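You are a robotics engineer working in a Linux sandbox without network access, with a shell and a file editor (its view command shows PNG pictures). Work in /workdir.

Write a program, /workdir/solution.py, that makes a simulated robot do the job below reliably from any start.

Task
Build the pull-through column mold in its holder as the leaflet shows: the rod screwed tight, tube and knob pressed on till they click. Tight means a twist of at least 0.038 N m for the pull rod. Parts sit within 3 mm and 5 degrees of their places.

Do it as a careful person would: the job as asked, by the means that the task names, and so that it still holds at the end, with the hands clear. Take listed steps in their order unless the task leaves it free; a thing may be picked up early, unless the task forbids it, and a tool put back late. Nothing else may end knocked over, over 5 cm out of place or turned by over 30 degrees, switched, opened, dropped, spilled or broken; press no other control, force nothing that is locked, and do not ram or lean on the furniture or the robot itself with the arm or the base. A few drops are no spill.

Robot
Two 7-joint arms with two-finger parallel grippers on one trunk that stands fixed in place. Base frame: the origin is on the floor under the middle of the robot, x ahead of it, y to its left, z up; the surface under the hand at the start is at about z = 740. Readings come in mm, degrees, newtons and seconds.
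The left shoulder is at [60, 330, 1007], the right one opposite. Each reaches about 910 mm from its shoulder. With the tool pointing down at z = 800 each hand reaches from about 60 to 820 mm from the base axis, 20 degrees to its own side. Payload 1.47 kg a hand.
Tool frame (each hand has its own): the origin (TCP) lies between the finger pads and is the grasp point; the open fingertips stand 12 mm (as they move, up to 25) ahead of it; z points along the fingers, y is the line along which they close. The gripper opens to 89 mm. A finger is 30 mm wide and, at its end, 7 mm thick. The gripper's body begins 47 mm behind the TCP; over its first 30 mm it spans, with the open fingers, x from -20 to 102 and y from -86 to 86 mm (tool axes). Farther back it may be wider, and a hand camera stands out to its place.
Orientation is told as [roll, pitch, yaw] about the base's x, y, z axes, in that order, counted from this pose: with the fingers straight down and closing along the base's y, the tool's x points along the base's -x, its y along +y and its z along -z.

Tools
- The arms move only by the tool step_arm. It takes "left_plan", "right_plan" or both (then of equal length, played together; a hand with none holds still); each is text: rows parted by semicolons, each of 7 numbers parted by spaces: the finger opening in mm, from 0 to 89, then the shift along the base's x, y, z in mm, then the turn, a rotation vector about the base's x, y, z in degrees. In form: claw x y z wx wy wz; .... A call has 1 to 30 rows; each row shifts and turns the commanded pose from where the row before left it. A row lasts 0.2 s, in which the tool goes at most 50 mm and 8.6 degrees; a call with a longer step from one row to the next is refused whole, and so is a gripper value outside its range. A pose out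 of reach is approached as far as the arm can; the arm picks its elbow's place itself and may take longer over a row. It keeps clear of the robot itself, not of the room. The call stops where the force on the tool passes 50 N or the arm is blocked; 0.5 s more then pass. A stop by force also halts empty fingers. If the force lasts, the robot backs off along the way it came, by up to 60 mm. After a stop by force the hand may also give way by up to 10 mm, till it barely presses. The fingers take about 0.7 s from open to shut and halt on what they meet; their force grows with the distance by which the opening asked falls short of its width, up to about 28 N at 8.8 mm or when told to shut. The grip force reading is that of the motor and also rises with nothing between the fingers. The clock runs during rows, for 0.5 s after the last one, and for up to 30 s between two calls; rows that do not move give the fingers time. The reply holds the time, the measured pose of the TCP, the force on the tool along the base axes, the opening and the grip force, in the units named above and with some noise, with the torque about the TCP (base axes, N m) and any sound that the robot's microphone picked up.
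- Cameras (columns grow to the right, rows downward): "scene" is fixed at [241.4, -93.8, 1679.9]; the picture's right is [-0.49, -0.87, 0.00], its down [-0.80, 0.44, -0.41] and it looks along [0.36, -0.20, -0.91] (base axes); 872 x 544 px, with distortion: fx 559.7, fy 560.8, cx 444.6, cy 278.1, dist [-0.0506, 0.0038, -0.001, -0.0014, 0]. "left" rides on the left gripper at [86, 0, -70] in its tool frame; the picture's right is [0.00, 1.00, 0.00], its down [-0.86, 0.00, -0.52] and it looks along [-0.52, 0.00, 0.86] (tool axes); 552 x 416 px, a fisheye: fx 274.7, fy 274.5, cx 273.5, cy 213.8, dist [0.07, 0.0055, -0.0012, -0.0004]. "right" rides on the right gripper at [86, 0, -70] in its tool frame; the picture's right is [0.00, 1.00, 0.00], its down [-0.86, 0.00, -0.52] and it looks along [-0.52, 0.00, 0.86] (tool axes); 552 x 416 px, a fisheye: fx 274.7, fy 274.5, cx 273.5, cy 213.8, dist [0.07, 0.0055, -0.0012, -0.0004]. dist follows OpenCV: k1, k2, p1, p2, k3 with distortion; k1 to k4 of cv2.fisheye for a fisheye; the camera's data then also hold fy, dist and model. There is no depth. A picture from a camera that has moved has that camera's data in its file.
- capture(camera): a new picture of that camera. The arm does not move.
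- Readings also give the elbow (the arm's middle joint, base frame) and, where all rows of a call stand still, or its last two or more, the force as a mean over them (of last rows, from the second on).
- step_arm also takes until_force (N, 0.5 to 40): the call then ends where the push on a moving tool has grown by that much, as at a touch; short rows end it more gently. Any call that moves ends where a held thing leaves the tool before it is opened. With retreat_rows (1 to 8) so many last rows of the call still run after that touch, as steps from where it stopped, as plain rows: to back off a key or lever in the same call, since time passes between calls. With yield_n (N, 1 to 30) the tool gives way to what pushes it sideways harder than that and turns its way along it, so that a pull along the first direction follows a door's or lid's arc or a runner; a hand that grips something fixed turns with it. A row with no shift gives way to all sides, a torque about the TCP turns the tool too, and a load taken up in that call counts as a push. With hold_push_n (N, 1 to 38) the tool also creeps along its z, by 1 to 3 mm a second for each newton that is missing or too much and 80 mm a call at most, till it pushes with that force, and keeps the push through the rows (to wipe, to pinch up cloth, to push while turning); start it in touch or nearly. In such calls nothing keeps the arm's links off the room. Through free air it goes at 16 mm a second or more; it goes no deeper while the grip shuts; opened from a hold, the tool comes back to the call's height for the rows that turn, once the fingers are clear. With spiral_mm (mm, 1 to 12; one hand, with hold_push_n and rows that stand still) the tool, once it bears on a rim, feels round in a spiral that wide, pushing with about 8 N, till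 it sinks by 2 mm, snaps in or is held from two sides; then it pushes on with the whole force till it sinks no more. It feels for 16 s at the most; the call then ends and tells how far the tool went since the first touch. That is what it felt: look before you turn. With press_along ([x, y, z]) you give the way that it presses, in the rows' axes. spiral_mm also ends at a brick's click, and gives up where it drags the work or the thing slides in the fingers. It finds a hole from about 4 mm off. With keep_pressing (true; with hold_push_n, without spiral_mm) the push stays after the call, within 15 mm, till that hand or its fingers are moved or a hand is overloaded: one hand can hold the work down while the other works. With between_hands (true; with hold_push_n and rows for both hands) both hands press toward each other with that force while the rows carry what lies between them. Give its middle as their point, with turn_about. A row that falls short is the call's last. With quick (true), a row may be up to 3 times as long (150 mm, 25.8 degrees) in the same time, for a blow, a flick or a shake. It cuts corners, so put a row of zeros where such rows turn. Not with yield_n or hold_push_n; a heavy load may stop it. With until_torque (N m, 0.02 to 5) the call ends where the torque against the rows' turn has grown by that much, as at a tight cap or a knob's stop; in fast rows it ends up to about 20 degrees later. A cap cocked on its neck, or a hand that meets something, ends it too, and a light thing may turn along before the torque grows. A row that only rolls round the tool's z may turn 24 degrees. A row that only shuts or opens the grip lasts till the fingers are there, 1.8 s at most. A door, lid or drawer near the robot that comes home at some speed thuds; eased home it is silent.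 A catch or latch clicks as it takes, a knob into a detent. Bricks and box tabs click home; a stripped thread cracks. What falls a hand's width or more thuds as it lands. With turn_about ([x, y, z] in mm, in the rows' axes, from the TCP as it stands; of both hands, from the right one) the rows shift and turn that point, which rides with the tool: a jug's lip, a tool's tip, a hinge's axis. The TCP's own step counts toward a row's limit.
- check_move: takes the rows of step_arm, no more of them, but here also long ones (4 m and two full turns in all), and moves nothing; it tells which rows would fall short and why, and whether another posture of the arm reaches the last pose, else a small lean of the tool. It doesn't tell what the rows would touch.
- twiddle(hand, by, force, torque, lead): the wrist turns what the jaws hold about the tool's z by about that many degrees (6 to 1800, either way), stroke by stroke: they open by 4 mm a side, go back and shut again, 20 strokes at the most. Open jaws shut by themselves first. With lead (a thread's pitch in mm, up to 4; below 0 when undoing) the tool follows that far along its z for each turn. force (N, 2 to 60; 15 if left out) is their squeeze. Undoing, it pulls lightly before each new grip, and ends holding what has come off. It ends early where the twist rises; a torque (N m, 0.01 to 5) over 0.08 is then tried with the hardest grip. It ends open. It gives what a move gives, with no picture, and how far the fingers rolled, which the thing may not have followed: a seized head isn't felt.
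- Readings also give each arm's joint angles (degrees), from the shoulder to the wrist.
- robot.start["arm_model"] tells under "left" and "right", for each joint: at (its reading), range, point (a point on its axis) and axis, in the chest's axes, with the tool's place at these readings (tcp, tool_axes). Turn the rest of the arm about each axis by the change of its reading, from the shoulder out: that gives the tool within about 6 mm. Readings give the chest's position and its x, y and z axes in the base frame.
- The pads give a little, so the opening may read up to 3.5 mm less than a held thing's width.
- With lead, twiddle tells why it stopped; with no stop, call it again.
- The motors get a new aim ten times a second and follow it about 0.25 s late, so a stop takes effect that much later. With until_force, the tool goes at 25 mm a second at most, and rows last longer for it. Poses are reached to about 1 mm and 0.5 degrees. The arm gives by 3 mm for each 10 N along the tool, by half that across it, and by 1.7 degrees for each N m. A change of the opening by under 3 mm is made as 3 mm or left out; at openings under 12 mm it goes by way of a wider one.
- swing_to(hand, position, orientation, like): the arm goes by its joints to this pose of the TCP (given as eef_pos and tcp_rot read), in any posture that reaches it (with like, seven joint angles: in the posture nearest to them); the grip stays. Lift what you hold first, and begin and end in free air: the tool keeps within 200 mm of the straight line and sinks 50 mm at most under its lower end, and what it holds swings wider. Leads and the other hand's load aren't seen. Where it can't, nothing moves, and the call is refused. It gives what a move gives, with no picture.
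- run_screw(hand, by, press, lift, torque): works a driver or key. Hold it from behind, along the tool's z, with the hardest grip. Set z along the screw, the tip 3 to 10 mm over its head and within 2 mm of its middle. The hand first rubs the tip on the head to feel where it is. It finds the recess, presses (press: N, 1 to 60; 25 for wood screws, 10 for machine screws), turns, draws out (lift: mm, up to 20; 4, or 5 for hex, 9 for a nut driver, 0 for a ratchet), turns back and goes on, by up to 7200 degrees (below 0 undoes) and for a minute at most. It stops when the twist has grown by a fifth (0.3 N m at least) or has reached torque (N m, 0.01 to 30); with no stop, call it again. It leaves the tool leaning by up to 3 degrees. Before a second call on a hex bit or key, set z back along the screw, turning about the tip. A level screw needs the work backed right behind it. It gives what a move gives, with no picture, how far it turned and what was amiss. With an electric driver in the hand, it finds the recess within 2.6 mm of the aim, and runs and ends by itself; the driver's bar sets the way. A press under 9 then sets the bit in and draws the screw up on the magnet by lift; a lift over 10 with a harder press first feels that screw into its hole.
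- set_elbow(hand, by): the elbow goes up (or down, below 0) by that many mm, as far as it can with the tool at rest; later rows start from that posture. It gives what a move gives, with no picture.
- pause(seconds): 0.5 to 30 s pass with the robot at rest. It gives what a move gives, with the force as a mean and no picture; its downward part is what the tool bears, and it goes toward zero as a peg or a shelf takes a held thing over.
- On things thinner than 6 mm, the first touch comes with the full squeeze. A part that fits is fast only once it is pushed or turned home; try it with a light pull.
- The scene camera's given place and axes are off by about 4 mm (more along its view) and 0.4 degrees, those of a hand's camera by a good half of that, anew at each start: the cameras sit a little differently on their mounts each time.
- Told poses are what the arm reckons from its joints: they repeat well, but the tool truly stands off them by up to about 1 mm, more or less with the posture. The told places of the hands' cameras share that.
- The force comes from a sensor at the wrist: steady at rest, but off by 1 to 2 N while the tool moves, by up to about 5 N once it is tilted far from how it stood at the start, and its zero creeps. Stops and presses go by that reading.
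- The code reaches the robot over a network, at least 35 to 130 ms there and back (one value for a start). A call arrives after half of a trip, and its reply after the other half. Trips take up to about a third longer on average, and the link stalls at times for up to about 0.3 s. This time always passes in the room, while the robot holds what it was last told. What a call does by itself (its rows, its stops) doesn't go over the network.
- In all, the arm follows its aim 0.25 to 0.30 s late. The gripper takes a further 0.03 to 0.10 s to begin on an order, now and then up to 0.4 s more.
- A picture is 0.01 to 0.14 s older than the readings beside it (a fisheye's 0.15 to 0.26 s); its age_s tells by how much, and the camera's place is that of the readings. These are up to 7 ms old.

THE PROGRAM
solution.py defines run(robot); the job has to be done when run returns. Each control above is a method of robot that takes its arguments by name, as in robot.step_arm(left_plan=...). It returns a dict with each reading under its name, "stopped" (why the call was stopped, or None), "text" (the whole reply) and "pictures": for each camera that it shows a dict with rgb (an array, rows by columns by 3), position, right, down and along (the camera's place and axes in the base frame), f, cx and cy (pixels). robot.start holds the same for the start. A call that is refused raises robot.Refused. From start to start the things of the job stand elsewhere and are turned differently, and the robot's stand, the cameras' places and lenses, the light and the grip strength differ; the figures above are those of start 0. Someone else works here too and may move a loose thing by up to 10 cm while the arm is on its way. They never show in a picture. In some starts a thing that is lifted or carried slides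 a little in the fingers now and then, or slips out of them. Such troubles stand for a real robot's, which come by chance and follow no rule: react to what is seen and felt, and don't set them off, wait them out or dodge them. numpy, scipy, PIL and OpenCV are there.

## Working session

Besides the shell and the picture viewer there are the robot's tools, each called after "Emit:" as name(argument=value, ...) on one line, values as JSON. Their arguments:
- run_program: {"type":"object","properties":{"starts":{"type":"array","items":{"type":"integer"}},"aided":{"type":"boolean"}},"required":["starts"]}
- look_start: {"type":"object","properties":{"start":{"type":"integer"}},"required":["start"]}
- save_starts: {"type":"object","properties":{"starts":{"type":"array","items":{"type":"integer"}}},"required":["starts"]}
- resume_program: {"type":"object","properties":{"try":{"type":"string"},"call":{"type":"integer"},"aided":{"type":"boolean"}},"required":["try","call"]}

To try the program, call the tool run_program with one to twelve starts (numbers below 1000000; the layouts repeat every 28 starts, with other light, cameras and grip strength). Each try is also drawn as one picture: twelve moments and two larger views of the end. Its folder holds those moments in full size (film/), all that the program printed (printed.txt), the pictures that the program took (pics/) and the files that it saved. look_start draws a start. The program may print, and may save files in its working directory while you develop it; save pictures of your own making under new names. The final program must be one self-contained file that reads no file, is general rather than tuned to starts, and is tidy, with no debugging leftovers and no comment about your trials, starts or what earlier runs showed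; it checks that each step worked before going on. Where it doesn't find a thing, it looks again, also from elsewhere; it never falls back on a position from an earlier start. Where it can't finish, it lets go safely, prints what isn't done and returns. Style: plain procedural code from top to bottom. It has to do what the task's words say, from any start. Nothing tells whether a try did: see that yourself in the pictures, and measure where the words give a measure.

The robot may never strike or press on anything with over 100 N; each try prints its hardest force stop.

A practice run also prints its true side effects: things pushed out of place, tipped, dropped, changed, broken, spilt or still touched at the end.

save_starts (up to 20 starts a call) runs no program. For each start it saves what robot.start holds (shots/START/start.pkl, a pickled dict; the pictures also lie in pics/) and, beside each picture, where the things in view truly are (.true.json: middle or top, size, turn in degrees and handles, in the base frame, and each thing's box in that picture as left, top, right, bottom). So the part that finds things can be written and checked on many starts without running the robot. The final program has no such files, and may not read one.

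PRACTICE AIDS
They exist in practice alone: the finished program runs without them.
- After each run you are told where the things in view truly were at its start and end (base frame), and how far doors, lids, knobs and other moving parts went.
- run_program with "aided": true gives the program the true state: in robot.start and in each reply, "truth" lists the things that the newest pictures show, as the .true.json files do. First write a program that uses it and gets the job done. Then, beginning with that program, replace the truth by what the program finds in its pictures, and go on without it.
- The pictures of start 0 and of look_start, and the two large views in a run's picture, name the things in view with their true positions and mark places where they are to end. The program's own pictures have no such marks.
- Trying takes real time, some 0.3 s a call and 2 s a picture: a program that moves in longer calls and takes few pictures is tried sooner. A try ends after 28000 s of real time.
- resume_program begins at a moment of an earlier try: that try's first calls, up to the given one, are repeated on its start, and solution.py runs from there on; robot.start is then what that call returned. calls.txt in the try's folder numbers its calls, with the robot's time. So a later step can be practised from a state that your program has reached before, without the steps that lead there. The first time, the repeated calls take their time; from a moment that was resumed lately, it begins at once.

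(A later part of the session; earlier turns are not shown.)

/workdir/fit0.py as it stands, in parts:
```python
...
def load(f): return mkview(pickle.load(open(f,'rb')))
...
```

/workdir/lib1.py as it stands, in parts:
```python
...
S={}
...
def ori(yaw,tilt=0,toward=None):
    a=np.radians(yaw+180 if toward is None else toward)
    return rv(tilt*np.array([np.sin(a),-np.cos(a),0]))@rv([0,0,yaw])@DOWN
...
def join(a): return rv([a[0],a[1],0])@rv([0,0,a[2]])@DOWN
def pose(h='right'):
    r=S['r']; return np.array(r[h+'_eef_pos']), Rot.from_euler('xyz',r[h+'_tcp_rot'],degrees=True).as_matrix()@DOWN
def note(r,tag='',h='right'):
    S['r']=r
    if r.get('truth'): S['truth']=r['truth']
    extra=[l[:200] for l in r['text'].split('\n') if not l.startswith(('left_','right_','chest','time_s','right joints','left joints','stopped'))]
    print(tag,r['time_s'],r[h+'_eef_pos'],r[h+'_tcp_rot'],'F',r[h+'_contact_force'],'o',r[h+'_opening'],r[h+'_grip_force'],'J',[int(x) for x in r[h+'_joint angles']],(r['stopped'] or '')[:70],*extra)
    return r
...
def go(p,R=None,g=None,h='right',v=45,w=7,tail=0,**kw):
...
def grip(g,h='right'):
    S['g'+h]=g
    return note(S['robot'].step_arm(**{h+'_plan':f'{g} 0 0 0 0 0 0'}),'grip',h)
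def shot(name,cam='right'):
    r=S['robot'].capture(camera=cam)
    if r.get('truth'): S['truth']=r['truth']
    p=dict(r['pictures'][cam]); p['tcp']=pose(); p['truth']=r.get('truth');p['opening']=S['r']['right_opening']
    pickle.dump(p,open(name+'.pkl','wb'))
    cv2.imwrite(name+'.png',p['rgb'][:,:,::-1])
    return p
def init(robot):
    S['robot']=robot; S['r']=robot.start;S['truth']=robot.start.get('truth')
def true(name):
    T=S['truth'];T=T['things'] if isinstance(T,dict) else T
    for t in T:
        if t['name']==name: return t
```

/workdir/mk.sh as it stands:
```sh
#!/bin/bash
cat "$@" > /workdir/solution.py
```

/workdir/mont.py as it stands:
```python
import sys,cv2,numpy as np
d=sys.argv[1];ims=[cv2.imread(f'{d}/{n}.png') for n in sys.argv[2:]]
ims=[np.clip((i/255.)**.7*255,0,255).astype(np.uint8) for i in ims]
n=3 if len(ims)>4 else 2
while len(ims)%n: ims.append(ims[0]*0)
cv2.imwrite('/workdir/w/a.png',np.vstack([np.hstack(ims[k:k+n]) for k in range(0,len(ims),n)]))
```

Emit:
resume_program(try="runs/013_start0", call=143, aided=true)

```text
start 0: the program ran to its end; ended at 352 s after 21 calls; force stops 0; side effects: cm knob is still touched; picture: runs/014_start0/film.png
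truly, at the start (base frame, mm): foot cup middle [464.0, -240.0, 752.0], turned 70.0 degrees; pattern screen middle [739.0, -302.0, 750.0], turned 38.0 degrees; guide lid middle [616.0, -412.0, 748.0], turned 88.0 degrees; pouring cone middle [472.0, -429.0, 762.0], turned 146.0 degrees; pull rod middle [715.0, -413.0, 821.0], turned 72.0 degrees; square tube middle [669.0, -52.0, 765.0], turned -28.0 degrees; pull knob middle [706.0, -186.0, 751.0], turned 46.0 degrees; dripper middle [533.0, 60.0, 752.0], turned 90.0 degrees; bottle cap middle [593.0, 30.0, 755.0], turned 90.0 degrees; dripper middle [533.0, 120.0, 752.0], turned 90.0 degrees; bottle cap middle [658.0, 30.0, 755.0], turned 90.0 degrees; dripper middle [533.0, 180.0, 752.0], turned 90.0 degrees; bottle cap middle [723.0, 30.0, 755.0], turned 90.0 degrees; parts block middle [705.0, -443.0, 755.0], turned -108.0 degrees
truly, at the end (base frame, mm): foot cup middle [638.0, -280.0, 762.0], turned 90.0 degrees; guide lid middle [639.0, -280.0, 861.0], turned 90.0 degrees; pouring cone middle [639.0, -280.0, 877.0], turned 143.0 degrees; pull rod middle [639.0, -280.0, 843.0], turned 71.0 degrees; square tube middle [638.0, -280.0, 809.0], turned -90.0 degrees; pull knob middle [638.0, -280.0, 922.0], turned 46.0 degrees; parts block middle [705.0, -443.0, 755.0], turned -108.0 degrees; column mold leaflet middle [916.0, -283.0, 873.0], turned -92.0 degrees; bottle cap middle [658.0, 30.0, 755.0], turned 90.0 degrees; bottle cap middle [593.0, 30.0, 755.0], turned 90.0 degrees; dripper middle [533.0, 180.0, 752.0], turned 90.0 degrees; bottle cap middle [723.0, 30.0, 755.0], turned 90.0 degrees; dripper middle [533.0, 120.0, 752.0], turned 90.0 degrees; dripper middle [533.0, 60.0, 752.0], turned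 90.0 degrees; rosemary scent bottle middle [548.0, 395.0, 788.0], turned -87.0 degrees; spearmint scent bottle middle [638.0, 415.0, 788.0], turned -86.0 degrees
spiral 333.7 [637.7, -280.5, 962.6] [-0.2, 0.2, 178.9] F [0.2, 0.1, 2.7] o 50.0 7.5 J [3, 21, 1, 90, 0, 68, 6]  the right tool went since the first touch: [-1.9, -0.6, 0.1]
[-0.17, 0.1, 2.95]
pouring cone ([637.0, -281.0, 932.0], 145.0, 0, [910.0, 954.0])
go 335.0 [637.7, -280.6, 962.5] [-0.1, 0.2, -179.9] F [-0.1, 0.3, 1.3] o 50.0 7.0 J [3, 21, 1, 90, 0, 68, 5] stopped in row 3 (right hand): the force on the tool changed by as muc
pouring cone ([637.0, -281.0, 932.0], 146.0, 0, [910.0, 954.0])
grip 336.0 [637.6, -280.6, 962.3] [-0.1, 0.2, -179.9] F [-0.2, -0.1, -0.3] o 63.6 0.0 J [3, 21, 1, 90, 0, 68, 5] 
go 336.8 [637.4, -279.8, 999.4] [0.3, -0.1, -179.4] F [-0.1, -0.1, -0.9] o 63.6 0.1 J [3, 20, 1, 84, 0, 74, 4] 
pouring cone ([639.0, -280.0, 877.0], 143.0, 0, [855.0, 899.0])
go 338.0 [706.3, -184.5, 1000.4] [0.0, -0.4, 180.0] F [-0.4, -0.1, 0.3] o 39.6 0.1 J [11, 45, 3, 46, -2, 89, 13] 
go 340.4 [706.1, -183.8, 820.4] [-0.3, 0.3, -180.0] F [-0.2, 0.0, 0.0] o 39.6 0.1 J [10, 46, 2, 73, -2, 59, 13] 
go 341.7 [706.5, -184.2, 771.3] [0.2, -0.1, -180.0] F [-0.2, 0.1, -0.3] o 39.6 0.1 J [11, 51, 2, 73, -2, 55, 14] 
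grip 343.5 [706.1, -184.4, 771.2] [0.2, -0.1, -179.9] F [0.1, 0.0, 0.1] o 23.7 27.1 J [11, 51, 2, 73, -2, 55, 14] 
go 344.6 [705.0, -184.5, 849.5] [-0.2, 0.2, 179.5] F [-0.2, 0.3, -0.1] o 23.7 27.3 J [10, 44, 2, 71, -1, 63, 14] 
go 346.2 [706.3, -184.0, 990.2] [-0.1, -0.1, -180.0] F [-0.3, 0.2, 0.1] o 23.7 27.3 J [11, 43, 2, 50, -1, 86, 13] 
go 347.5 [638.2, -279.6, 989.5] [0.1, -0.1, -179.4] F [-0.1, -0.1, 0.1] o 23.7 27.7 J [3, 21, 1, 85, 0, 73, 4] 
go 349.1 [638.3, -279.1, 962.4] [0.1, -0.1, -179.9] F [-0.1, 0.1, -0.1] o 23.7 27.6 J [3, 21, 1, 89, 0, 69, 5] 
pull knob ([638.0, -280.0, 942.0], 46.0, 0, [931.0, 953.0])
go 352.1 [639.5, -279.0, 942.5] [0.1, -0.1, -179.9] F [0.0, 0.0, 0.8] o 23.7 28.0 J [3, 22, 1, 91, 0, 66, 5] stopped in row 12 (right hand): the force on the tool changed by as mu
pull knob ([638.0, -280.0, 922.0], 46.0, 0, [911.0, 933.0])
pull rod ([639.0, -280.0, 843.0], 71.0, 0, [765.0, 920.0])
```

```bash
cd /workdir && tail -22 runs/014_start0/calls.txt | tr '\n' ';'; cat > e11.py <<'E'
def tr(n):
    t=true(n); print(n,t and (t['centre'],t['yaw'],t['tilt'],t['foot_top_z']))
def still(g,n=2): return ';'.join([f'{g} 0 0 0 0 0 0']*n)
def run(robot):
    init(robot);S['gright']=0
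    H=[638.55,-279.45];RH=ori(180.3)
    for f in (6,12,18,24,30,36):
        r=note(robot.step_arm(right_plan=still(0,8),hold_push_n=f),f'push{f}')
        if r.get('heard'): break
    shot('b');tr('pull knob')
    p,R=pose();go(p+[0,0,3],R);go(p+[0,0,5],R,tail=3);shot('c');tr('pull knob');tr('pull rod');tr('foot cup');tr('pouring cone');tr('square tube')
    go(p+[0,0,9],R,tail=3);shot('c');tr('pull knob');tr('pull rod');tr('foot cup');tr('pouring cone');tr('square tube')
    go(p+[0,0,-3],R,v=2,until_force=3)
    grip(40);go(H+[1020],RH);shot('done')
    go([638,-400,960],ori(90,45,90));shot('done_side')
E
./mk.sh lib1.py e11.py
```

```text
143 316.6 s capture;144 333.7 s step_arm;145 333.8 s capture;146 335.0 s step_arm;147 335.1 s capture;148 336.0 s step_arm;149 336.8 s step_arm;150 336.9 s capture;151 338.0 s step_arm;152 340.4 s step_arm;153 340.4 s capture;154 341.7 s step_arm;155 343.5 s step_arm;156 344.6 s step_arm;157 344.6 s capture;158 346.2 s step_arm;159 347.5 s step_arm;160 347.5 s capture;161 349.1 s step_arm;162 349.1 s capture;163 352.1 s step_arm;164 352.1 s capture;
```

Emit:
resume_program(try="runs/014_start0", call=164, aided=true)

```text
start 0: the program ran to its end; ended at 374 s after 17 calls; force stops 0; side effects: none; picture: runs/015_start0/film.png
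truly, at the start (base frame, mm): foot cup middle [464.0, -240.0, 752.0], turned 70.0 degrees; pattern screen middle [739.0, -302.0, 750.0], turned 38.0 degrees; guide lid middle [616.0, -412.0, 748.0], turned 88.0 degrees; pouring cone middle [472.0, -429.0, 762.0], turned 146.0 degrees; pull rod middle [715.0, -413.0, 821.0], turned 72.0 degrees; square tube middle [669.0, -52.0, 765.0], turned -28.0 degrees; pull knob middle [706.0, -186.0, 751.0], turned 46.0 degrees; dripper middle [533.0, 60.0, 752.0], turned 90.0 degrees; bottle cap middle [593.0, 30.0, 755.0], turned 90.0 degrees; dripper middle [533.0, 120.0, 752.0], turned 90.0 degrees; bottle cap middle [658.0, 30.0, 755.0], turned 90.0 degrees; dripper middle [533.0, 180.0, 752.0], turned 90.0 degrees; bottle cap middle [723.0, 30.0, 755.0], turned 90.0 degrees; parts block middle [705.0, -443.0, 755.0], turned -108.0 degrees
truly, at the end (base frame, mm): foot cup middle [638.0, -280.0, 762.0], turned 90.0 degrees; guide lid middle [639.0, -280.0, 861.0], turned 90.0 degrees; pouring cone middle [639.0, -279.0, 877.0], turned 133.0 degrees; pull rod middle [639.0, -280.0, 843.0], turned 71.0 degrees; square tube middle [638.0, -280.0, 809.0], turned -90.0 degrees; pull knob middle [639.0, -280.0, 921.0], turned 41.0 degrees; parts block middle [705.0, -443.0, 755.0], turned -108.0 degrees; column mold leaflet middle [916.0, -283.0, 873.0], turned -92.0 degrees; dripper middle [533.0, 180.0, 752.0], turned 90.0 degrees; dripper middle [533.0, 120.0, 752.0], turned 90.0 degrees; dripper middle [533.0, 60.0, 752.0], turned 90.0 degrees; rosemary scent bottle middle [548.0, 395.0, 788.0], turned -87.0 degrees; bottle cap middle [593.0, 30.0, 755.0], turned 90.0 degrees; spearmint scent bottle middle [638.0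, 415.0, 788.0], turned -86.0 degrees
push6 354.3 [640.2, -278.8, 942.3] [0.1, 0.3, -179.4] F [-0.6, -0.3, 5.6] o 23.7 27.8 J [3, 22, 1, 91, 0, 65, 5] 
push12 356.5 [641.2, -278.8, 942.0] [0.0, 0.7, -179.4] F [-1.5, -0.1, 13.0] o 23.7 27.5 J [3, 22, 1, 91, 0, 65, 4] 
push18 358.7 [641.9, -278.9, 941.9] [0.0, 1.0, -179.4] F [-1.9, -0.1, 17.6] o 23.7 27.8 J [3, 22, 1, 92, 0, 64, 4] 
push24 360.8 [643.5, -278.7, 941.4] [0.0, 1.5, -179.4] F [-3.2, 0.1, 24.5] o 23.7 27.7 J [3, 22, 1, 92, 0, 63, 4] 
push30 363.0 [644.3, -278.5, 935.1] [0.0, 1.7, -179.4] F [-4.0, -0.3, 29.2] o 23.3 26.9 J [3, 22, 1, 92, 0, 62, 4]  heard: snap
pull knob ([643.0, -280.0, 921.0], 41.0, 1, [909.0, 932.0])
go 363.9 [643.4, -278.8, 935.1] [-0.1, 1.7, -179.6] F [-1.7, -0.2, 24.5] o 23.3 27.6 J [3, 22, 1, 93, 0, 62, 5] 
go 365.3 [643.4, -278.6, 935.1] [0.0, 1.3, -179.6] F [-1.3, 0.0, 18.4] o 23.3 27.7 J [3, 22, 1, 92, 0, 63, 5] 
pull knob ([642.0, -280.0, 921.0], 41.0, 1, [910.0, 932.0])
pull rod ([641.0, -280.0, 842.0], 71.0, 1, [765.0, 920.0])
foot cup ([639.0, -280.0, 762.0], 90.0, 0, [750.0, 775.0])
pouring cone ([640.0, -279.0, 877.0], 133.0, 0, [855.0, 899.0])
square tube ([639.0, -280.0, 809.0], -90.0, 180, [759.0, 859.0])
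go 366.7 [642.2, -278.3, 935.1] [0.0, 1.2, -179.5] F [-0.2, 0.4, 7.5] o 23.3 28.2 J [3, 22, 1, 92, 0, 63, 5] 
pull knob ([641.0, -279.0, 921.0], 41.0, 1, [910.0, 932.0])
pull rod ([640.0, -280.0, 843.0], 71.0, 1, [765.0, 920.0])
foot cup ([638.0, -280.0, 762.0], 90.0, 0, [750.0, 775.0])
pouring cone ([640.0, -279.0, 877.0], 133.0, 0, [855.0, 899.0])
square tube ([639.0, -280.0, 809.0], -90.0, 180, [759.0, 859.0])
go 367.9 [642.7, -278.3, 935.4] [0.1, 1.1, -179.5] F [-0.4, 0.2, 1.1] o 23.3 27.9 J [3, 22, 1, 92, 0, 63, 5] stopped in row 2 (right hand): the force on the tool changed by as muc
grip 368.8 [642.7, -278.3, 935.2] [0.0, 1.1, -179.5] F [-0.1, 0.3, 0.0] o 39.6 0.2 J [3, 22, 1, 92, 0, 63, 5] 
go 370.6 [638.6, -279.4, 1019.0] [0.1, 0.3, -179.5] F [-0.2, 0.2, 0.2] o 39.6 0.1 J [3, 20, 1, 81, 0, 77, 4] 
go 374.2 [639.1, -399.3, 961.0] [0.1, -45.0, 89.8] F [-0.6, 0.1, 0.5] o 39.6 0.0 J [-18, 35, -6, 76, 43, 91, 57]
```

```bash
cd /workdir
python3 mont.py runs/015_start0 b done done_side; cp w/a.png w/b.png; python3 mont.py runs/014_start0 cone_in knob_pre knob_hand knob_over2
```

```text
(no output)
```

View /workdir/w/b.png

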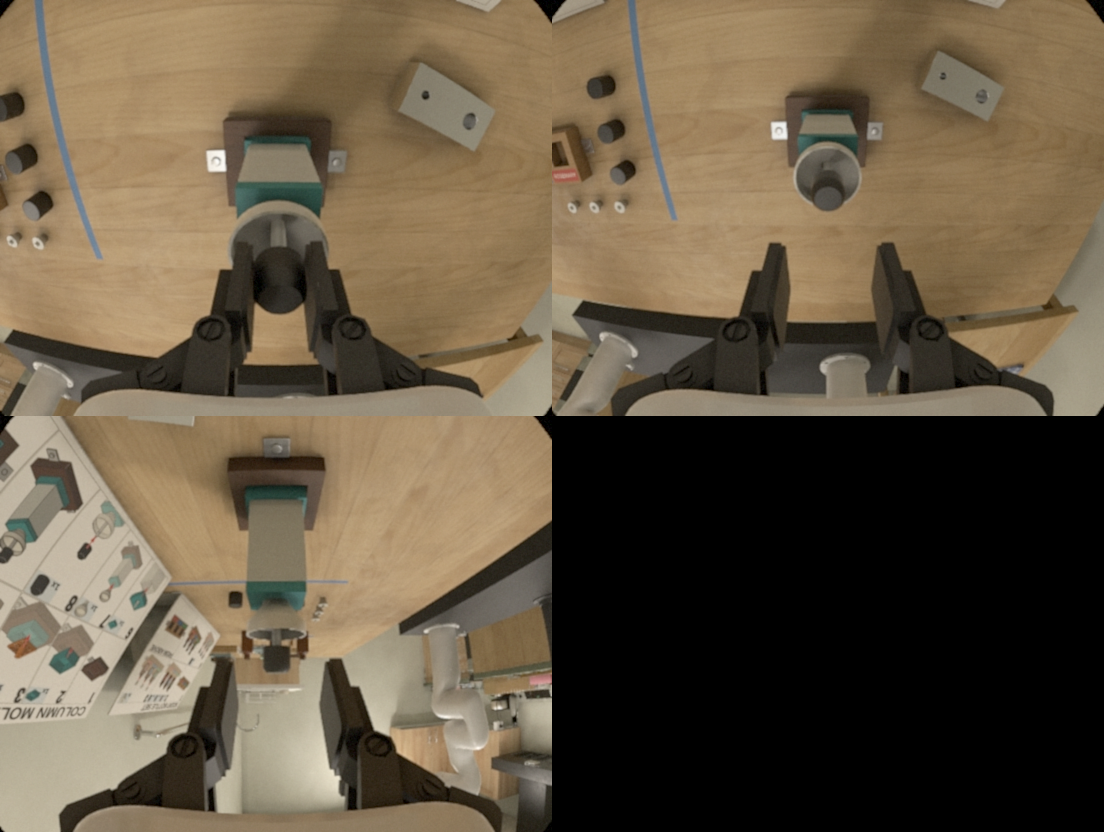

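View /workdir/w/a.png

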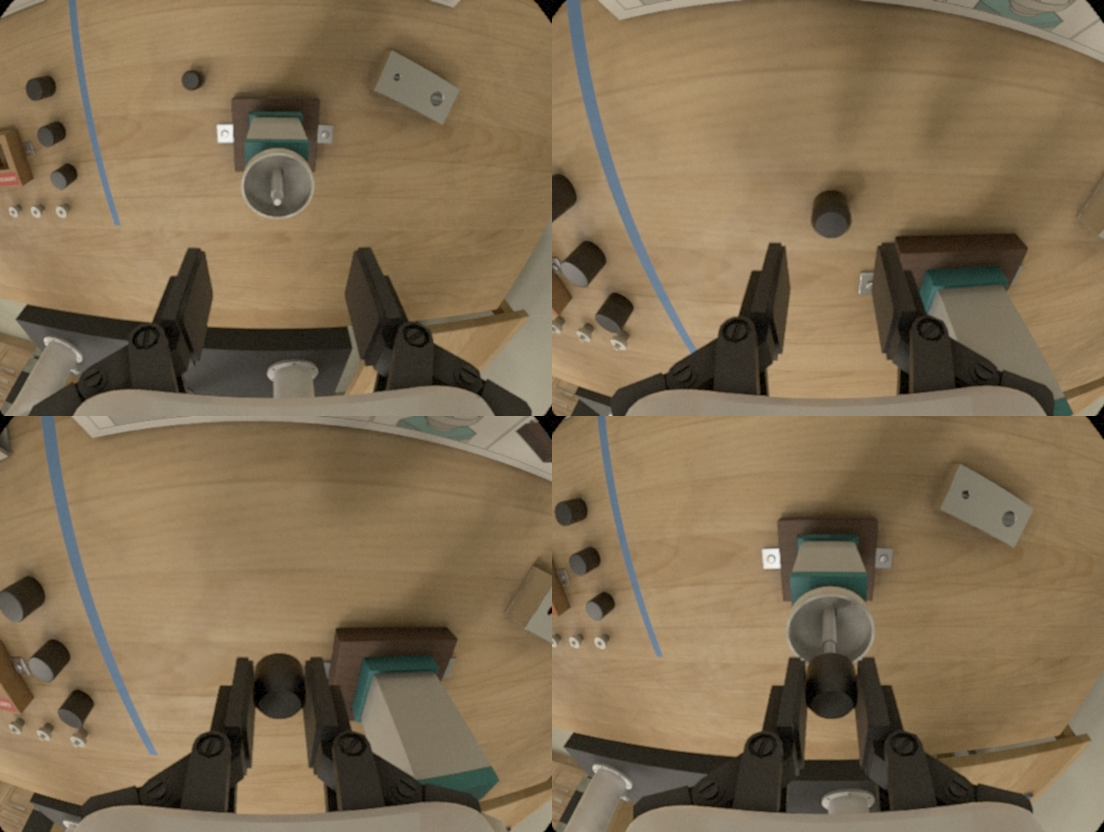

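```bash
cd /workdir && cat > e12.py <<'E'
def run(robot):
    init(robot)
    robot.step_arm(left_plan=';'.join(['89 -8 40 10 0 0 0']*5))
    S['r']=robot.swing_to(hand='right',position=[620,-300,950],orientation=[0,0,180],like=[0,0,0,100,0,90,0])
    cmd=np.array([620,-300,950.])
    def mv(d,n=1,tail=0,tag='',**kw):
        nonlocal cmd
        d=np.array(d,float);cmd=cmd+d
        r=robot.step_arm(right_plan=';'.join(['50 %.3f %.3f %.3f 0 0 0'%tuple(d/n)]*n+['50 0 0 0 0 0 0']*tail),**kw)
        a=np.array(r['right_tcp_rot']);a[2]=a[2]%360-180
        print(tag,d,n,tail,np.round(r['right_eef_pos']-cmd,1),np.round(a,1),r['right_joint angles'][:7])
    mv([0,0,0],1,3);mv([0,0,0],1,10)
    for k in range(3):
        mv([40,30,0],2);mv([0,0,0],1,5);mv([-40,-30,0],2)
    for k in range(8): mv([0,0,-6],3)
    for k in range(8): mv([0.3,0,0],1)
    for k in range(8): mv([0,0.3,0],1)
    for k in range(3):
        mv([0,0,30],2);mv([0,0,-30],10)
E
./mk.sh lib1.py e12.py
```

```text
(no output)
```

Emit:
run_program(starts=[0], aided=true)

```text
start 0: the program ran to its end; ended at 54 s after 43 calls; force stops 0; side effects: none; picture: runs/016_start0/film.png
truly, at the start (base frame, mm): foot cup middle [464.0, -240.0, 752.0], turned 70.0 degrees; pattern screen middle [739.0, -302.0, 750.0], turned 38.0 degrees; guide lid middle [616.0, -412.0, 748.0], turned 88.0 degrees; pouring cone middle [472.0, -429.0, 762.0], turned 146.0 degrees; pull rod middle [715.0, -413.0, 821.0], turned 72.0 degrees; square tube middle [669.0, -52.0, 765.0], turned -28.0 degrees; pull knob middle [706.0, -186.0, 751.0], turned 46.0 degrees; dripper middle [533.0, 60.0, 752.0], turned 90.0 degrees; bottle cap middle [593.0, 30.0, 755.0], turned 90.0 degrees; dripper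 middle [533.0, 120.0, 752.0], turned 90.0 degrees; bottle cap middle [658.0, 30.0, 755.0], turned 90.0 degrees; dripper middle [533.0, 180.0, 752.0], turned 90.0 degrees; bottle cap middle [723.0, 30.0, 755.0], turned 90.0 degrees; parts block middle [705.0, -443.0, 755.0], turned -108.0 degrees
truly, at the end (base frame, mm): foot cup middle [464.0, -240.0, 752.0], turned 70.0 degrees; pattern screen middle [739.0, -302.0, 750.0], turned 38.0 degrees; guide lid middle [616.0, -412.0, 748.0], turned 88.0 degrees; pouring cone middle [472.0, -429.0, 762.0], turned 146.0 degrees; pull rod middle [715.0, -413.0, 821.0], turned 72.0 degrees; square tube middle [669.0, -52.0, 765.0], turned -28.0 degrees; pull knob middle [706.0, -186.0, 751.0], turned 46.0 degrees; parts block middle [705.0, -443.0, 755.0], turned -108.0 degrees; column mold leaflet middle [916.0, -283.0, 873.0], turned -92.0 degrees; bottle cap middle [593.0, 30.0, 755.0], turned 90.0 degrees; bottle cap middle [658.0, 30.0, 755.0], turned 90.0 degrees; dripper middle [533.0, 180.0, 752.0], turned 90.0 degrees; bottle cap middle [723.0, 30.0, 755.0], turned 90.0 degrees; dripper middle [533.0, 120.0, 752.0], turned 90.0 degrees; dripper middle [533.0, 60.0, 752.0], turned 90.0 degrees; rosemary scent bottle middle [548.0, 395.0, 788.0], turned -87.0 degrees
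0 [ 0.3 -0.1  0.3] [-0.1  0.   0.1] [19.4, 20.6, -18.9, 99.3, 7.6, 61.4, -2.1]
 [ 0.  0. -6.] 3 0 [ 0.2 -0.2 -0.2] [-0.1  0.   0.1] [19.3, 21.0, -18.8, 99.8, 7.8, 60.5, -2.2]
 [ 0.  0. -6.] 3 0 [-0.3  0.2  0.1] [-0.1  0.   0.1] [19.3, 21.3, -18.7, 100.4, 7.9, 59.6, -2.3]
 [ 0.  0. -6.] 3 0 [0.3 0.2 0.1] [-0.1  0.   0.1] [19.2, 21.7, -18.6, 100.8, 8.1, 58.8, -2.4]
 [0.3 0.  0. ] 1 0 [-0.1  0.2  0.1] [-0.1  0.   0.1] [19.2, 21.7, -18.6, 100.8, 8.0, 58.8, -2.4]
 [0.3 0.  0. ] 1 0 [-0.3  0.1  0.2] [-0.1  0.   0.1] [19.2, 21.7, -18.6, 100.8, 8.0, 58.8, -2.4]
 [0.3 0.  0. ] 1 0 [ 0.1 -0.3 -0.1] [-0.1  0.   0. ] [19.1, 21.9, -18.6, 100.6, 8.1, 58.9, -2.5]
 [0.3 0.  0. ] 1 0 [-0.2 -0.2 -0.1] [-0.1  0.   0.1] [19.1, 21.9, -18.6, 100.6, 8.1, 58.9, -2.4]
 [0.3 0.  0. ] 1 0 [-0.5 -0.2  0. ] [-0.1  0.   0.1] [19.2, 21.9, -18.6, 100.6, 8.1, 58.9, -2.4]
 [0.3 0.  0. ] 1 0 [-0.3  0.6  0.1] [-0.1  0.   0.1] [19.2, 22.0, -18.5, 100.4, 8.1, 58.9, -2.4]
 [0.3 0.  0. ] 1 0 [0.3 0.1 0.2] [-0.1  0.   0.1] [19.1, 22.1, -18.5, 100.2, 8.2, 59.0, -2.4]
 [0.3 0.  0. ] 1 0 [-0.1  0.1  0.1] [-0.1  0.   0.1] [19.1, 22.1, -18.5, 100.2, 8.2, 59.0, -2.4]
 [0.  0.3 0. ] 1 0 [-0.1 -0.2  0.1] [-0.1  0.   0.1] [19.1, 22.1, -18.5, 100.2, 8.2, 59.0, -2.4]
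 [0.  0.3 0. ] 1 0 [-0.1 -0.5  0.1] [-0.1  0.   0.1] [19.1, 22.1, -18.5, 100.2, 8.2, 59.0, -2.4]
 [0.  0.3 0. ] 1 0 [0.4 0.1 0.3] [-0.1  0.   0.1] [19.1, 22.2, -18.5, 100.0, 8.2, 59.0, -2.4]
 [0.  0.3 0. ] 1 0 [ 0.4 -0.3  0.2] [-0.1  0.   0.1] [19.1, 22.2, -18.5, 100.1, 8.2, 59.0, -2.4]
 [0.  0.3 0. ] 1 0 [-0.7  0.1 -0.1] [-0.1  0.   0.1] [19.2, 22.1, -18.5, 100.3, 8.1, 58.9, -2.3]
 [0.  0.3 0. ] 1 0 [-0.7 -0.3  0. ] [-0.1  0.   0.1] [19.2, 22.1, -18.5, 100.3, 8.1, 58.9, -2.3]
 [0.  0.3 0. ] 1 0 [0.1 0.3 0. ] [-0.1  0.   0.1] [19.3, 22.2, -18.5, 100.1, 8.1, 59.0, -2.2]
 [0.  0.3 0. ] 1 0 [ 0.  -0.1 -0.1] [-0.1  0.   0.1] [19.3, 22.2, -18.5, 100.1, 8.1, 59.0, -2.2]
 [ 0.  0. 30.] 2 0 [-0.4 -0.3  0.4] [-0.1  0.   0. ] [19.3, 20.2, -18.6, 97.7, 7.2, 63.2, -1.6]
 [  0.   0. -30.] 10 0 [ 0.1 -0.1  0. ] [-0.1  0.   0. ] [21.0, 22.4, -20.5, 100.2, 9.1, 59.1, -2.8]
 [ 0.  0. 30.] 2 0 [ 0.2 -0.1 -0.3] [-0.1  0.   0. ] [21.0, 20.6, -20.7, 97.5, 8.1, 63.3, -2.1]
 [  0.   0. -30.] 10 0 [-0.1  0.3 -0.4] [-0.1  0.   0.1] [20.7, 22.4, -20.1, 100.1, 8.9, 59.1, -2.6]
 [ 0.  0. 30.] 2 0 [ 0.2 -0.3 -0.2] [-0.1  0.   0. ] [20.7, 20.6, -20.3, 97.6, 8.0, 63.3, -2.1]
 [  0.   0. -30.] 10 0 [ 0.2 -0.  -0.6] [-0.1  0.   0.1] [20.3, 22.4, -19.7, 100.1, 8.7, 59.1, -2.6]
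```

```bash
cd /workdir && cat $(ls -d runs/* | tail -1)/printed.txt
```

```text
 [0. 0. 0.] 1 3 [-0.3  0.4  0. ] [-0.1 -0.1  0.2] [20.8, 19.2, -20.7, 96.3, 7.4, 65.9, -2.1]
 [0. 0. 0.] 1 10 [-0.3  0.4  0. ] [-0.1 -0.1  0.2] [20.8, 19.2, -20.7, 96.3, 7.4, 65.9, -2.1]
 [40. 30.  0.] 2 0 [-0.1 -0.1 -0.2] [ 0.  -0.2  0.2] [20.2, 28.1, -19.0, 83.4, 9.5, 70.2, -0.1]
 [0. 0. 0.] 1 5 [-0.5 -0.2 -0.3] [-0.1 -0.1  0.2] [20.2, 28.0, -19.0, 83.7, 9.5, 70.0, -0.2]
 [-40. -30.   0.] 2 0 [-0.1  0.3 -0.3] [-0.1  0.   0.2] [20.4, 19.2, -20.2, 96.4, 7.3, 65.7, -2.0]
 [40. 30.  0.] 2 0 [0.1 0.6 0.2] [ 0.  -0.1  0.2] [19.9, 28.1, -18.6, 83.4, 9.2, 70.2, 0.1]
 [0. 0. 0.] 1 5 [-0.3  0.5 -0.1] [-0.1 -0.1  0.2] [19.9, 27.9, -18.6, 83.6, 9.2, 70.0, 0.0]
 [-40. -30.   0.] 2 0 [-0.3  0.5 -0.2] [-0.1  0.   0.2] [20.1, 19.1, -19.8, 96.4, 7.1, 65.7, -1.9]
 [40. 30.  0.] 2 0 [-0.2 -0.1 -0.1] [ 0.  -0.1  0. ] [19.6, 27.9, -18.2, 83.6, 9.0, 70.0, 0.3]
 [0. 0. 0.] 1 5 [-0.4  0.  -0.2] [-0.1  0.   0. ] [19.6, 27.8, -18.2, 83.8, 9.0, 69.8, 0.2]
 [-40. -30.   0.] 2 0 [-0.9  0.3  0.2] [-0.1  0.1  0. ] [19.7, 18.9, -19.4, 96.7, 6.9, 65.6, -1.6]
 [ 0.  0. -6.] 3 0 [-0.1 -0.4 -0.3] [-0.1  0.   0.1] [19.6, 19.4, -19.3, 97.0, 7.1, 64.8, -1.7]
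 [ 0.  0. -6.] 3 0 [ 0.  -0.1  0.1] [-0.1  0.   0.1] [19.6, 19.7, -19.2, 97.5, 7.2, 64.0, -1.8]
 [ 0.  0. -6.] 3 0 [-0.4 -0.1 -0.4] [-0.1  0.   0.1] [19.5, 19.9, -19.1, 98.4, 7.3, 63.0, -1.9]
 [ 0.  0. -6.] 3 0 [ 0.1 -0.2  0.3] [-0.1  0.   0.1] [19.5, 20.3, -19.0, 98.8, 7.5, 62.2, -2.0]
 [ 0.  0. -6.] 3 0 [ 0.3 -0.1  0.3] [-0.1  0.   0.1] [19.4, 20.6, -18.9, 99.3, 7.6, 61.4, -2.1]
 [ 0.  0. -6.] 3 0 [ 0.2 -0.2 -0.2] [-0.1  0.   0.1] [19.3, 21.0, -18.8, 99.8, 7.8, 60.5, -2.2]
 [ 0.  0. -6.] 3 0 [-0.3  0.2  0.1] [-0.1  0.   0.1] [19.3, 21.3, -18.7, 100.4, 7.9, 59.6, -2.3]
 [ 0.  0. -6.] 3 0 [0.3 0.2 0.1] [-0.1  0.   0.1] [19.2, 21.7, -18.6, 100.8, 8.1, 58.8, -2.4]
 [0.3 0.  0. ] 1 0 [-0.1  0.2  0.1] [-0.1  0.   0.1] [19.2, 21.7, -18.6, 100.8, 8.0, 58.8, -2.4]
 [0.3 0.  0. ] 1 0 [-0.3  0.1  0.2] [-0.1  0.   0.1] [19.2, 21.7, -18.6, 100.8, 8.0, 58.8, -2.4]
 [0.3 0.  0. ] 1 0 [ 0.1 -0.3 -0.1] [-0.1  0.   0. ] [19.1, 21.9, -18.6, 100.6, 8.1, 58.9, -2.5]
 [0.3 0.  0. ] 1 0 [-0.2 -0.2 -0.1] [-0.1  0.   0.1] [19.1, 21.9, -18.6, 100.6, 8.1, 58.9, -2.4]
 [0.3 0.  0. ] 1 0 [-0.5 -0.2  0. ] [-0.1  0.   0.1] [19.2, 21.9, -18.6, 100.6, 8.1, 58.9, -2.4]
 [0.3 0.  0. ] 1 0 [-0.3  0.6  0.1] [-0.1  0.   0.1] [19.2, 22.0, -18.5, 100.4, 8.1, 58.9, -2.4]
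 [0.3 0.  0. ] 1 0 [0.3 0.1 0.2] [-0.1  0.   0.1] [19.1, 22.1, -18.5, 100.2, 8.2, 59.0, -2.4]
 [0.3 0.  0. ] 1 0 [-0.1  0.1  0.1] [-0.1  0.   0.1] [19.1, 22.1, -18.5, 100.2, 8.2, 59.0, -2.4]
 [0.  0.3 0. ] 1 0 [-0.1 -0.2  0.1] [-0.1  0.   0.1] [19.1, 22.1, -18.5, 100.2, 8.2, 59.0, -2.4]
 [0.  0.3 0. ] 1 0 [-0.1 -0.5  0.1] [-0.1  0.   0.1] [19.1, 22.1, -18.5, 100.2, 8.2, 59.0, -2.4]
 [0.  0.3 0. ] 1 0 [0.4 0.1 0.3] [-0.1  0.   0.1] [19.1, 22.2, -18.5, 100.0, 8.2, 59.0, -2.4]
 [0.  0.3 0. ] 1 0 [ 0.4 -0.3  0.2] [-0.1  0.   0.1] [19.1, 22.2, -18.5, 100.1, 8.2, 59.0, -2.4]
 [0.  0.3 0. ] 1 0 [-0.7  0.1 -0.1] [-0.1  0.   0.1] [19.2, 22.1, -18.5, 100.3, 8.1, 58.9, -2.3]
 [0.  0.3 0. ] 1 0 [-0.7 -0.3  0. ] [-0.1  0.   0.1] [19.2, 22.1, -18.5, 100.3, 8.1, 58.9, -2.3]
 [0.  0.3 0. ] 1 0 [0.1 0.3 0. ] [-0.1  0.   0.1] [19.3, 22.2, -18.5, 100.1, 8.1, 59.0, -2.2]
 [0.  0.3 0. ] 1 0 [ 0.  -0.1 -0.1] [-0.1  0.   0.1] [19.3, 22.2, -18.5, 100.1, 8.1, 59.0, -2.2]
 [ 0.  0. 30.] 2 0 [-0.4 -0.3  0.4] [-0.1  0.   0. ] [19.3, 20.2, -18.6, 97.7, 7.2, 63.2, -1.6]
 [  0.   0. -30.] 10 0 [ 0.1 -0.1  0. ] [-0.1  0.   0. ] [21.0, 22.4, -20.5, 100.2, 9.1, 59.1, -2.8]
 [ 0.  0. 30.] 2 0 [ 0.2 -0.1 -0.3] [-0.1  0.   0. ] [21.0, 20.6, -20.7, 97.5, 8.1, 63.3, -2.1]
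 [  0.   0. -30.] 10 0 [-0.1  0.3 -0.4] [-0.1  0.   0.1] [20.7, 22.4, -20.1, 100.1, 8.9, 59.1, -2.6]
 [ 0.  0. 30.] 2 0 [ 0.2 -0.3 -0.2] [-0.1  0.   0. ] [20.7, 20.6, -20.3, 97.6, 8.0, 63.3, -2.1]
 [  0.   0. -30.] 10 0 [ 0.2 -0.  -0.6] [-0.1  0.   0.1] [20.3, 22.4, -19.7, 100.1, 8.7, 59.1, -2.6]
```

```bash
cd /workdir
python3 - <<'E'
import pickle,numpy as np
np.set_printoptions(precision=1,suppress=True,linewidth=200)
s=pickle.load(open('shots/0/start.pkl','rb'))
m=s['arm_model']['right']
print(m.keys() if isinstance(m,dict) else type(m))
for k,v in m.items():
    if isinstance(v,list) and isinstance(v[0],dict):
        for j in v: print(j)
    else: print(k,v)
L=[];R=[]
for i in range(28):
    s=pickle.load(open(f'shots/{i}/start.pkl','rb'))
    print(i,s['left_eef_pos'],round(s['left_tcp_rot'][2]),int(s['left_joint angles'][6]),s['right_eef_pos'],round(s['right_tcp_rot'][2]),s['chest position'],s['chest axes'][0])
E
```

```text
dict_keys(['at', 'range', 'point', 'axis', 'slides', 'tcp', 'tool_axes'])
at [-67.38, -23.26, 33.06, 116.83, 12.5, 82.98, 141.89]
range [[-175.0, 175.0], [-116.0, 118.0], [-175.0, 175.0], [-3.0, 181.0], [-175.0, 175.0], [-95.0, 178.0], [-175.0, 175.0]]
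point [[60.0, -330.0, 0.0], [60.0, -330.0, 0.0], [15.5, -223.2, 269.2], [57.5, -249.5, 286.6], [342.8, -451.3, 320.8], [342.8, -451.3, 320.8], [402.9, -498.3, 224.0]]
axis [[0.0, 0.0, 1.0], [0.9231, 0.3846, 0.0], [-0.1519, 0.3645, 0.9187], [0.5809, 0.785, -0.2154], [0.7822, -0.6115, -0.1194], [0.6159, 0.7878, -0.0006], [0.0019, -0.0022, -1.0]]
slides [False, False, False, False, False, False, False]
tcp [403.2, -498.6, 74.2]
tool_axes [[-1.0, -0.0017, -0.0019], [-0.0017, 1.0, -0.0022], [0.0019, -0.0022, -1.0]]
0 [462.5, -3.8, 1052.6] 0 -138 [403.3, -498.6, 1081.2] 0 [-0.1, 0.2, 1006.9] [1.0, 0.0, 0.0]
1 [542.0, -1.3, 994.0] 0 -139 [316.8, -488.9, 1085.3] 0 [-0.0, 0.0, 1006.9] [1.0, 0.0004, 0.0]
2 [456.2, -78.7, 1010.7] 0 -134 [414.2, -489.2, 1042.4] 0 [-0.0, 0.0, 1006.8] [1.0, 0.0, 0.0]
3 [462.6, -11.2, 993.4] 0 -138 [389.1, -535.3, 1011.6] 0 [0.0, 0.1, 1007.1] [1.0, 0.0, 0.0]
4 [500.0, -21.1, 991.2] 0 -138 [358.1, -496.4, 1091.3] 0 [-0.0, 0.2, 1007.1] [1.0, 0.0, 0.0]
5 [462.9, -12.8, 1041.7] 0 -138 [382.1, -479.9, 1016.3] 0 [0.1, -0.1, 1006.9] [1.0, 0.0, 0.0]
6 [387.2, -58.5, 1064.3] 0 -129 [401.9, -498.7, 1087.5] 0 [0.2, -0.0, 1007.0] [1.0, 0.0, 0.0]
7 [387.8, -46.4, 1052.4] 0 -130 [358.4, -531.4, 1086.9] 0 [0.0, 0.0, 1006.9] [1.0, 0.0004, 0.0]
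8 [462.8, -1.5, 1086.8] 0 -138 [380.8, -439.2, 1091.9] 0 [0.1, 0.0, 1007.2] [1.0, 0.0, 0.0]
9 [447.0, 433.2, 1058.1] 0 153 [422.8, -481.7, 1058.8] 0 [-0.0, -0.1, 1006.9] [1.0, 0.0, 0.0]
10 [387.4, -58.7, 1055.8] 0 -129 [440.1, -489.0, 999.4] 0 [0.2, -0.0, 1006.9] [1.0, 0.0004, 0.0]
11 [462.9, 5.2, 1025.4] 0 -140 [352.7, -474.0, 986.1] 0 [-0.0, 0.1, 1007.0] [1.0, 0.0004, 0.0]
12 [462.0, 23.7, 1073.1] 0 -141 [477.3, -439.9, 1006.2] 0 [-0.1, -0.1, 1007.0] [1.0, 0.0004, 0.0]
13 [385.1, -71.9, 1065.5] 0 -128 [426.7, -486.2, 1075.4] 0 [0.0, -0.2, 1007.1] [1.0, 0.0004, 0.0]
14 [462.9, -3.9, 1079.0] 0 -138 [369.8, -385.4, 1078.0] 0 [-0.1, -0.0, 1007.2] [1.0, 0.0004, 0.0]
15 [459.8, -51.2, 1011.4] 0 -135 [335.7, -493.6, 1068.2] 0 [0.1, -0.1, 1007.1] [1.0, 0.0004, 0.0]
16 [462.2, 9.9, 1034.2] 0 -140 [446.9, -463.0, 1074.9] 0 [0.1, 0.0, 1006.8] [1.0, 0.0004, 0.0]
17 [463.0, 5.2, 1048.8] 0 -139 [431.6, -474.1, 1025.7] 0 [-0.2, 0.0, 1006.9] [1.0, 0.0004, 0.0]
18 [462.5, -8.1, 1011.6] 0 -138 [439.8, -466.1, 996.1] 0 [0.0, -0.1, 1007.1] [1.0, 0.0004, 0.0]
19 [390.2, -34.0, 1058.7] 0 -132 [470.3, -472.0, 984.5] 0 [-0.0, 0.1, 1007.1] [1.0, 0.0004, 0.0]
20 [391.1, -24.4, 1091.5] 0 -132 [437.7, -468.2, 1036.3] 0 [-0.0, 0.0, 1006.9] [1.0, 0.0004, 0.0]
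21 [462.9, 0.7, 1061.3] 0 -139 [419.1, -484.9, 1035.5] 0 [0.1, 0.1, 1006.8] [1.0, 0.0, 0.0]
22 [387.9, -54.1, 1072.7] 0 -130 [380.3, -404.5, 1084.2] 0 [0.0, -0.1, 1007.0] [1.0, 0.0, 0.0]
23 [462.9, -21.5, 1074.6] 0 -137 [368.4, -533.0, 1091.8] 0 [-0.2, 0.1, 1007.0] [1.0, 0.0004, 0.0]
24 [462.1, -9.3, 1024.5] 0 -138 [426.6, -460.5, 1019.2] 0 [-0.1, -0.1, 1007.0] [1.0, 0.0004, 0.0]
25 [462.7, 1.8, 991.8] 0 -139 [482.5, -433.4, 993.3] 0 [-0.1, -0.2, 1007.2] [1.0, 0.0004, 0.0]
26 [386.1, -65.4, 1076.6] 0 -129 [376.6, -535.4, 1049.0] 0 [-0.1, -0.0, 1007.0] [1.0, 0.0, 0.0]
27 [496.4, -30.6, 1021.6] 0 -138 [303.0, -452.9, 1030.7] 0 [0.2, 0.1, 1007.0] [1.0, 0.0004, 0.0]
```

```bash
cd /workdir && python3 - <<'E'
import pickle,numpy as np,cv2
ims=[]
for i in range(28):
    s=pickle.load(open(f'shots/{i}/start.pkl','rb'))
    im=cv2.resize(s['pictures']['right']['rgb'][:,:,::-1],None,fx=.5,fy=.5,interpolation=cv2.INTER_AREA)
    cv2.putText(im,str(i),(5,20),0,.7,(0,0,255),2);ims.append(im)
ims+= [ims[0]*0]*2
cv2.imwrite('w/a.png',np.vstack([np.hstack(ims[k:k+6]) for k in range(0,30,6)]))
E
```

```text
(no output)
```

View /workdir/w/a.png

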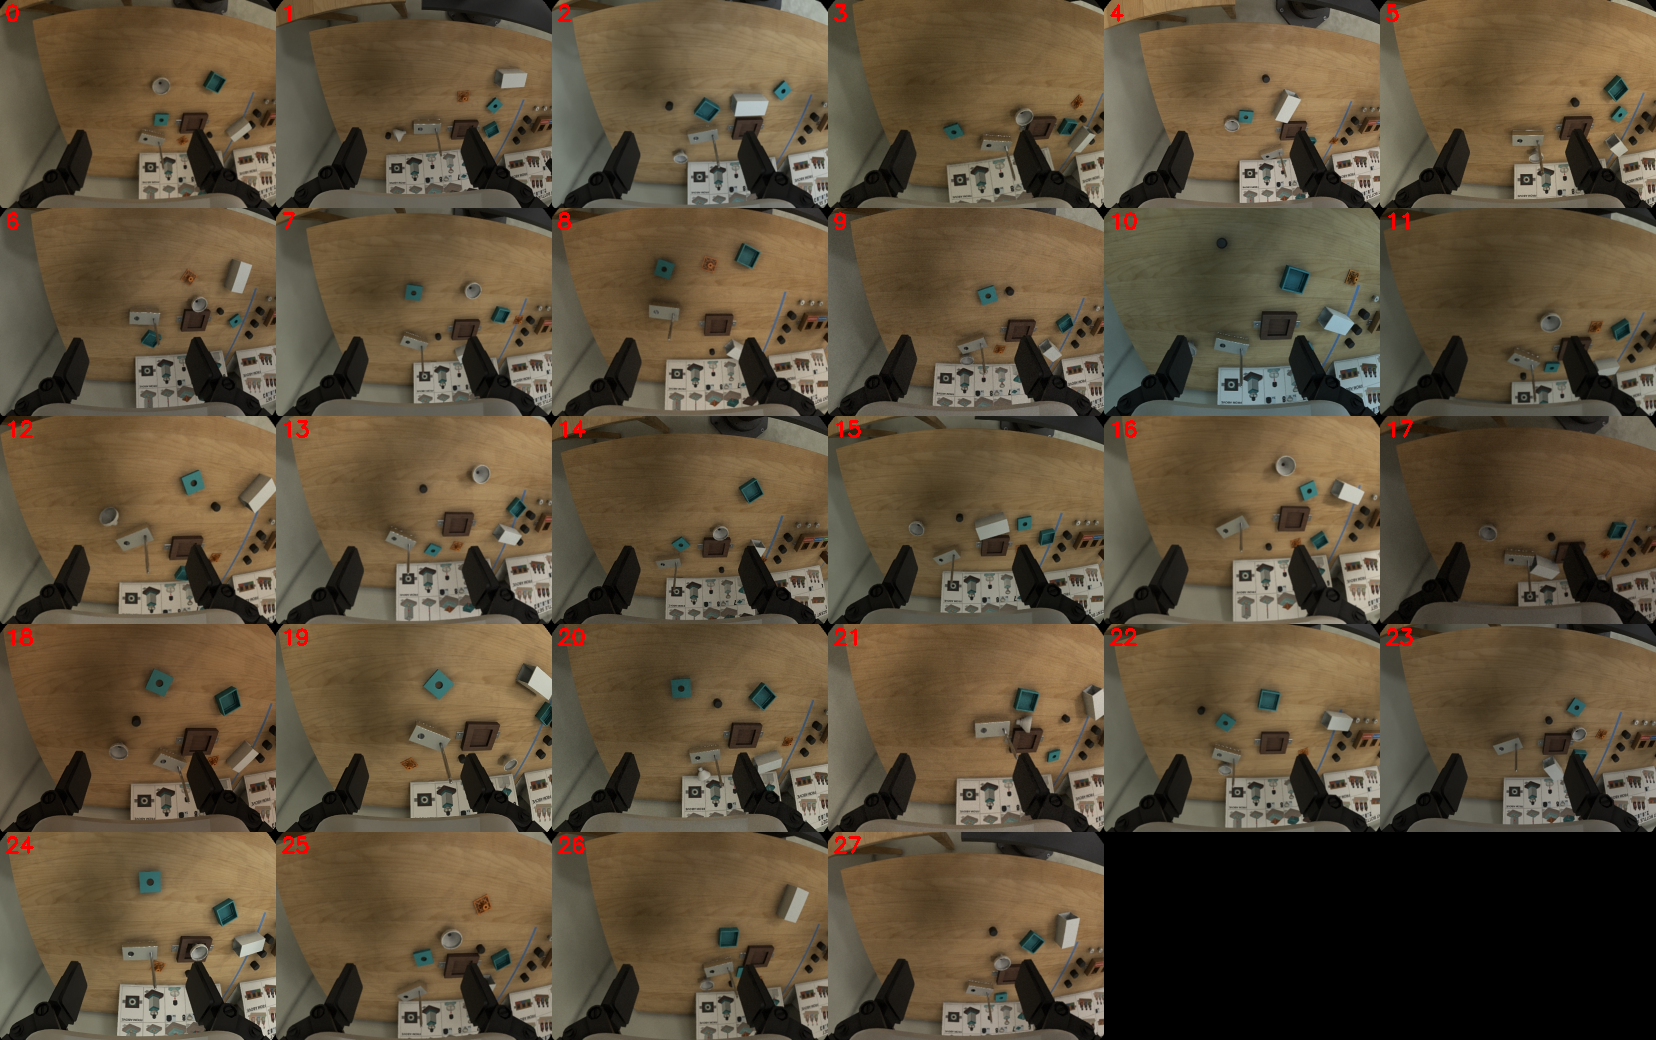

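```bash
cd /workdir
cat > e13.py <<'E'
def run(robot):
    init(robot)
    dl=1080-robot.start['left_eef_pos'][2];dr=1080-robot.start['right_eef_pos'][2]
    robot.step_arm(left_plan=';'.join([f'89 0 0 {dl/3} 0 0 0']*3),right_plan=';'.join([f'89 0 0 {dr/3} 0 0 0']*3))
    robot.swing_to(hand='left',position=[380,380,1100],orientation=[0,0,180],like=[0,0,0,100,0,90,0])
    S['r']=robot.swing_to(hand='right',position=[420,-450,1080],orientation=[0,0,180],like=[0,0,0,100,0,90,0])
    import io,contextlib
    for k,(x,y) in enumerate([(420,-560),(420,-330),(420,-100),(690,-100),(690,-330),(690,-560)]):
        with contextlib.redirect_stdout(io.StringIO()): r=go([x,y,1040],ori(180,15,0),tail=1)
        if np.linalg.norm(np.array(r['right_eef_pos'])-[x,y,1040])>3: print(k,r['right_eef_pos'])
        shot(f's{k}')
E
./mk.sh lib1.py e13.py
```

```text
(no output)
```

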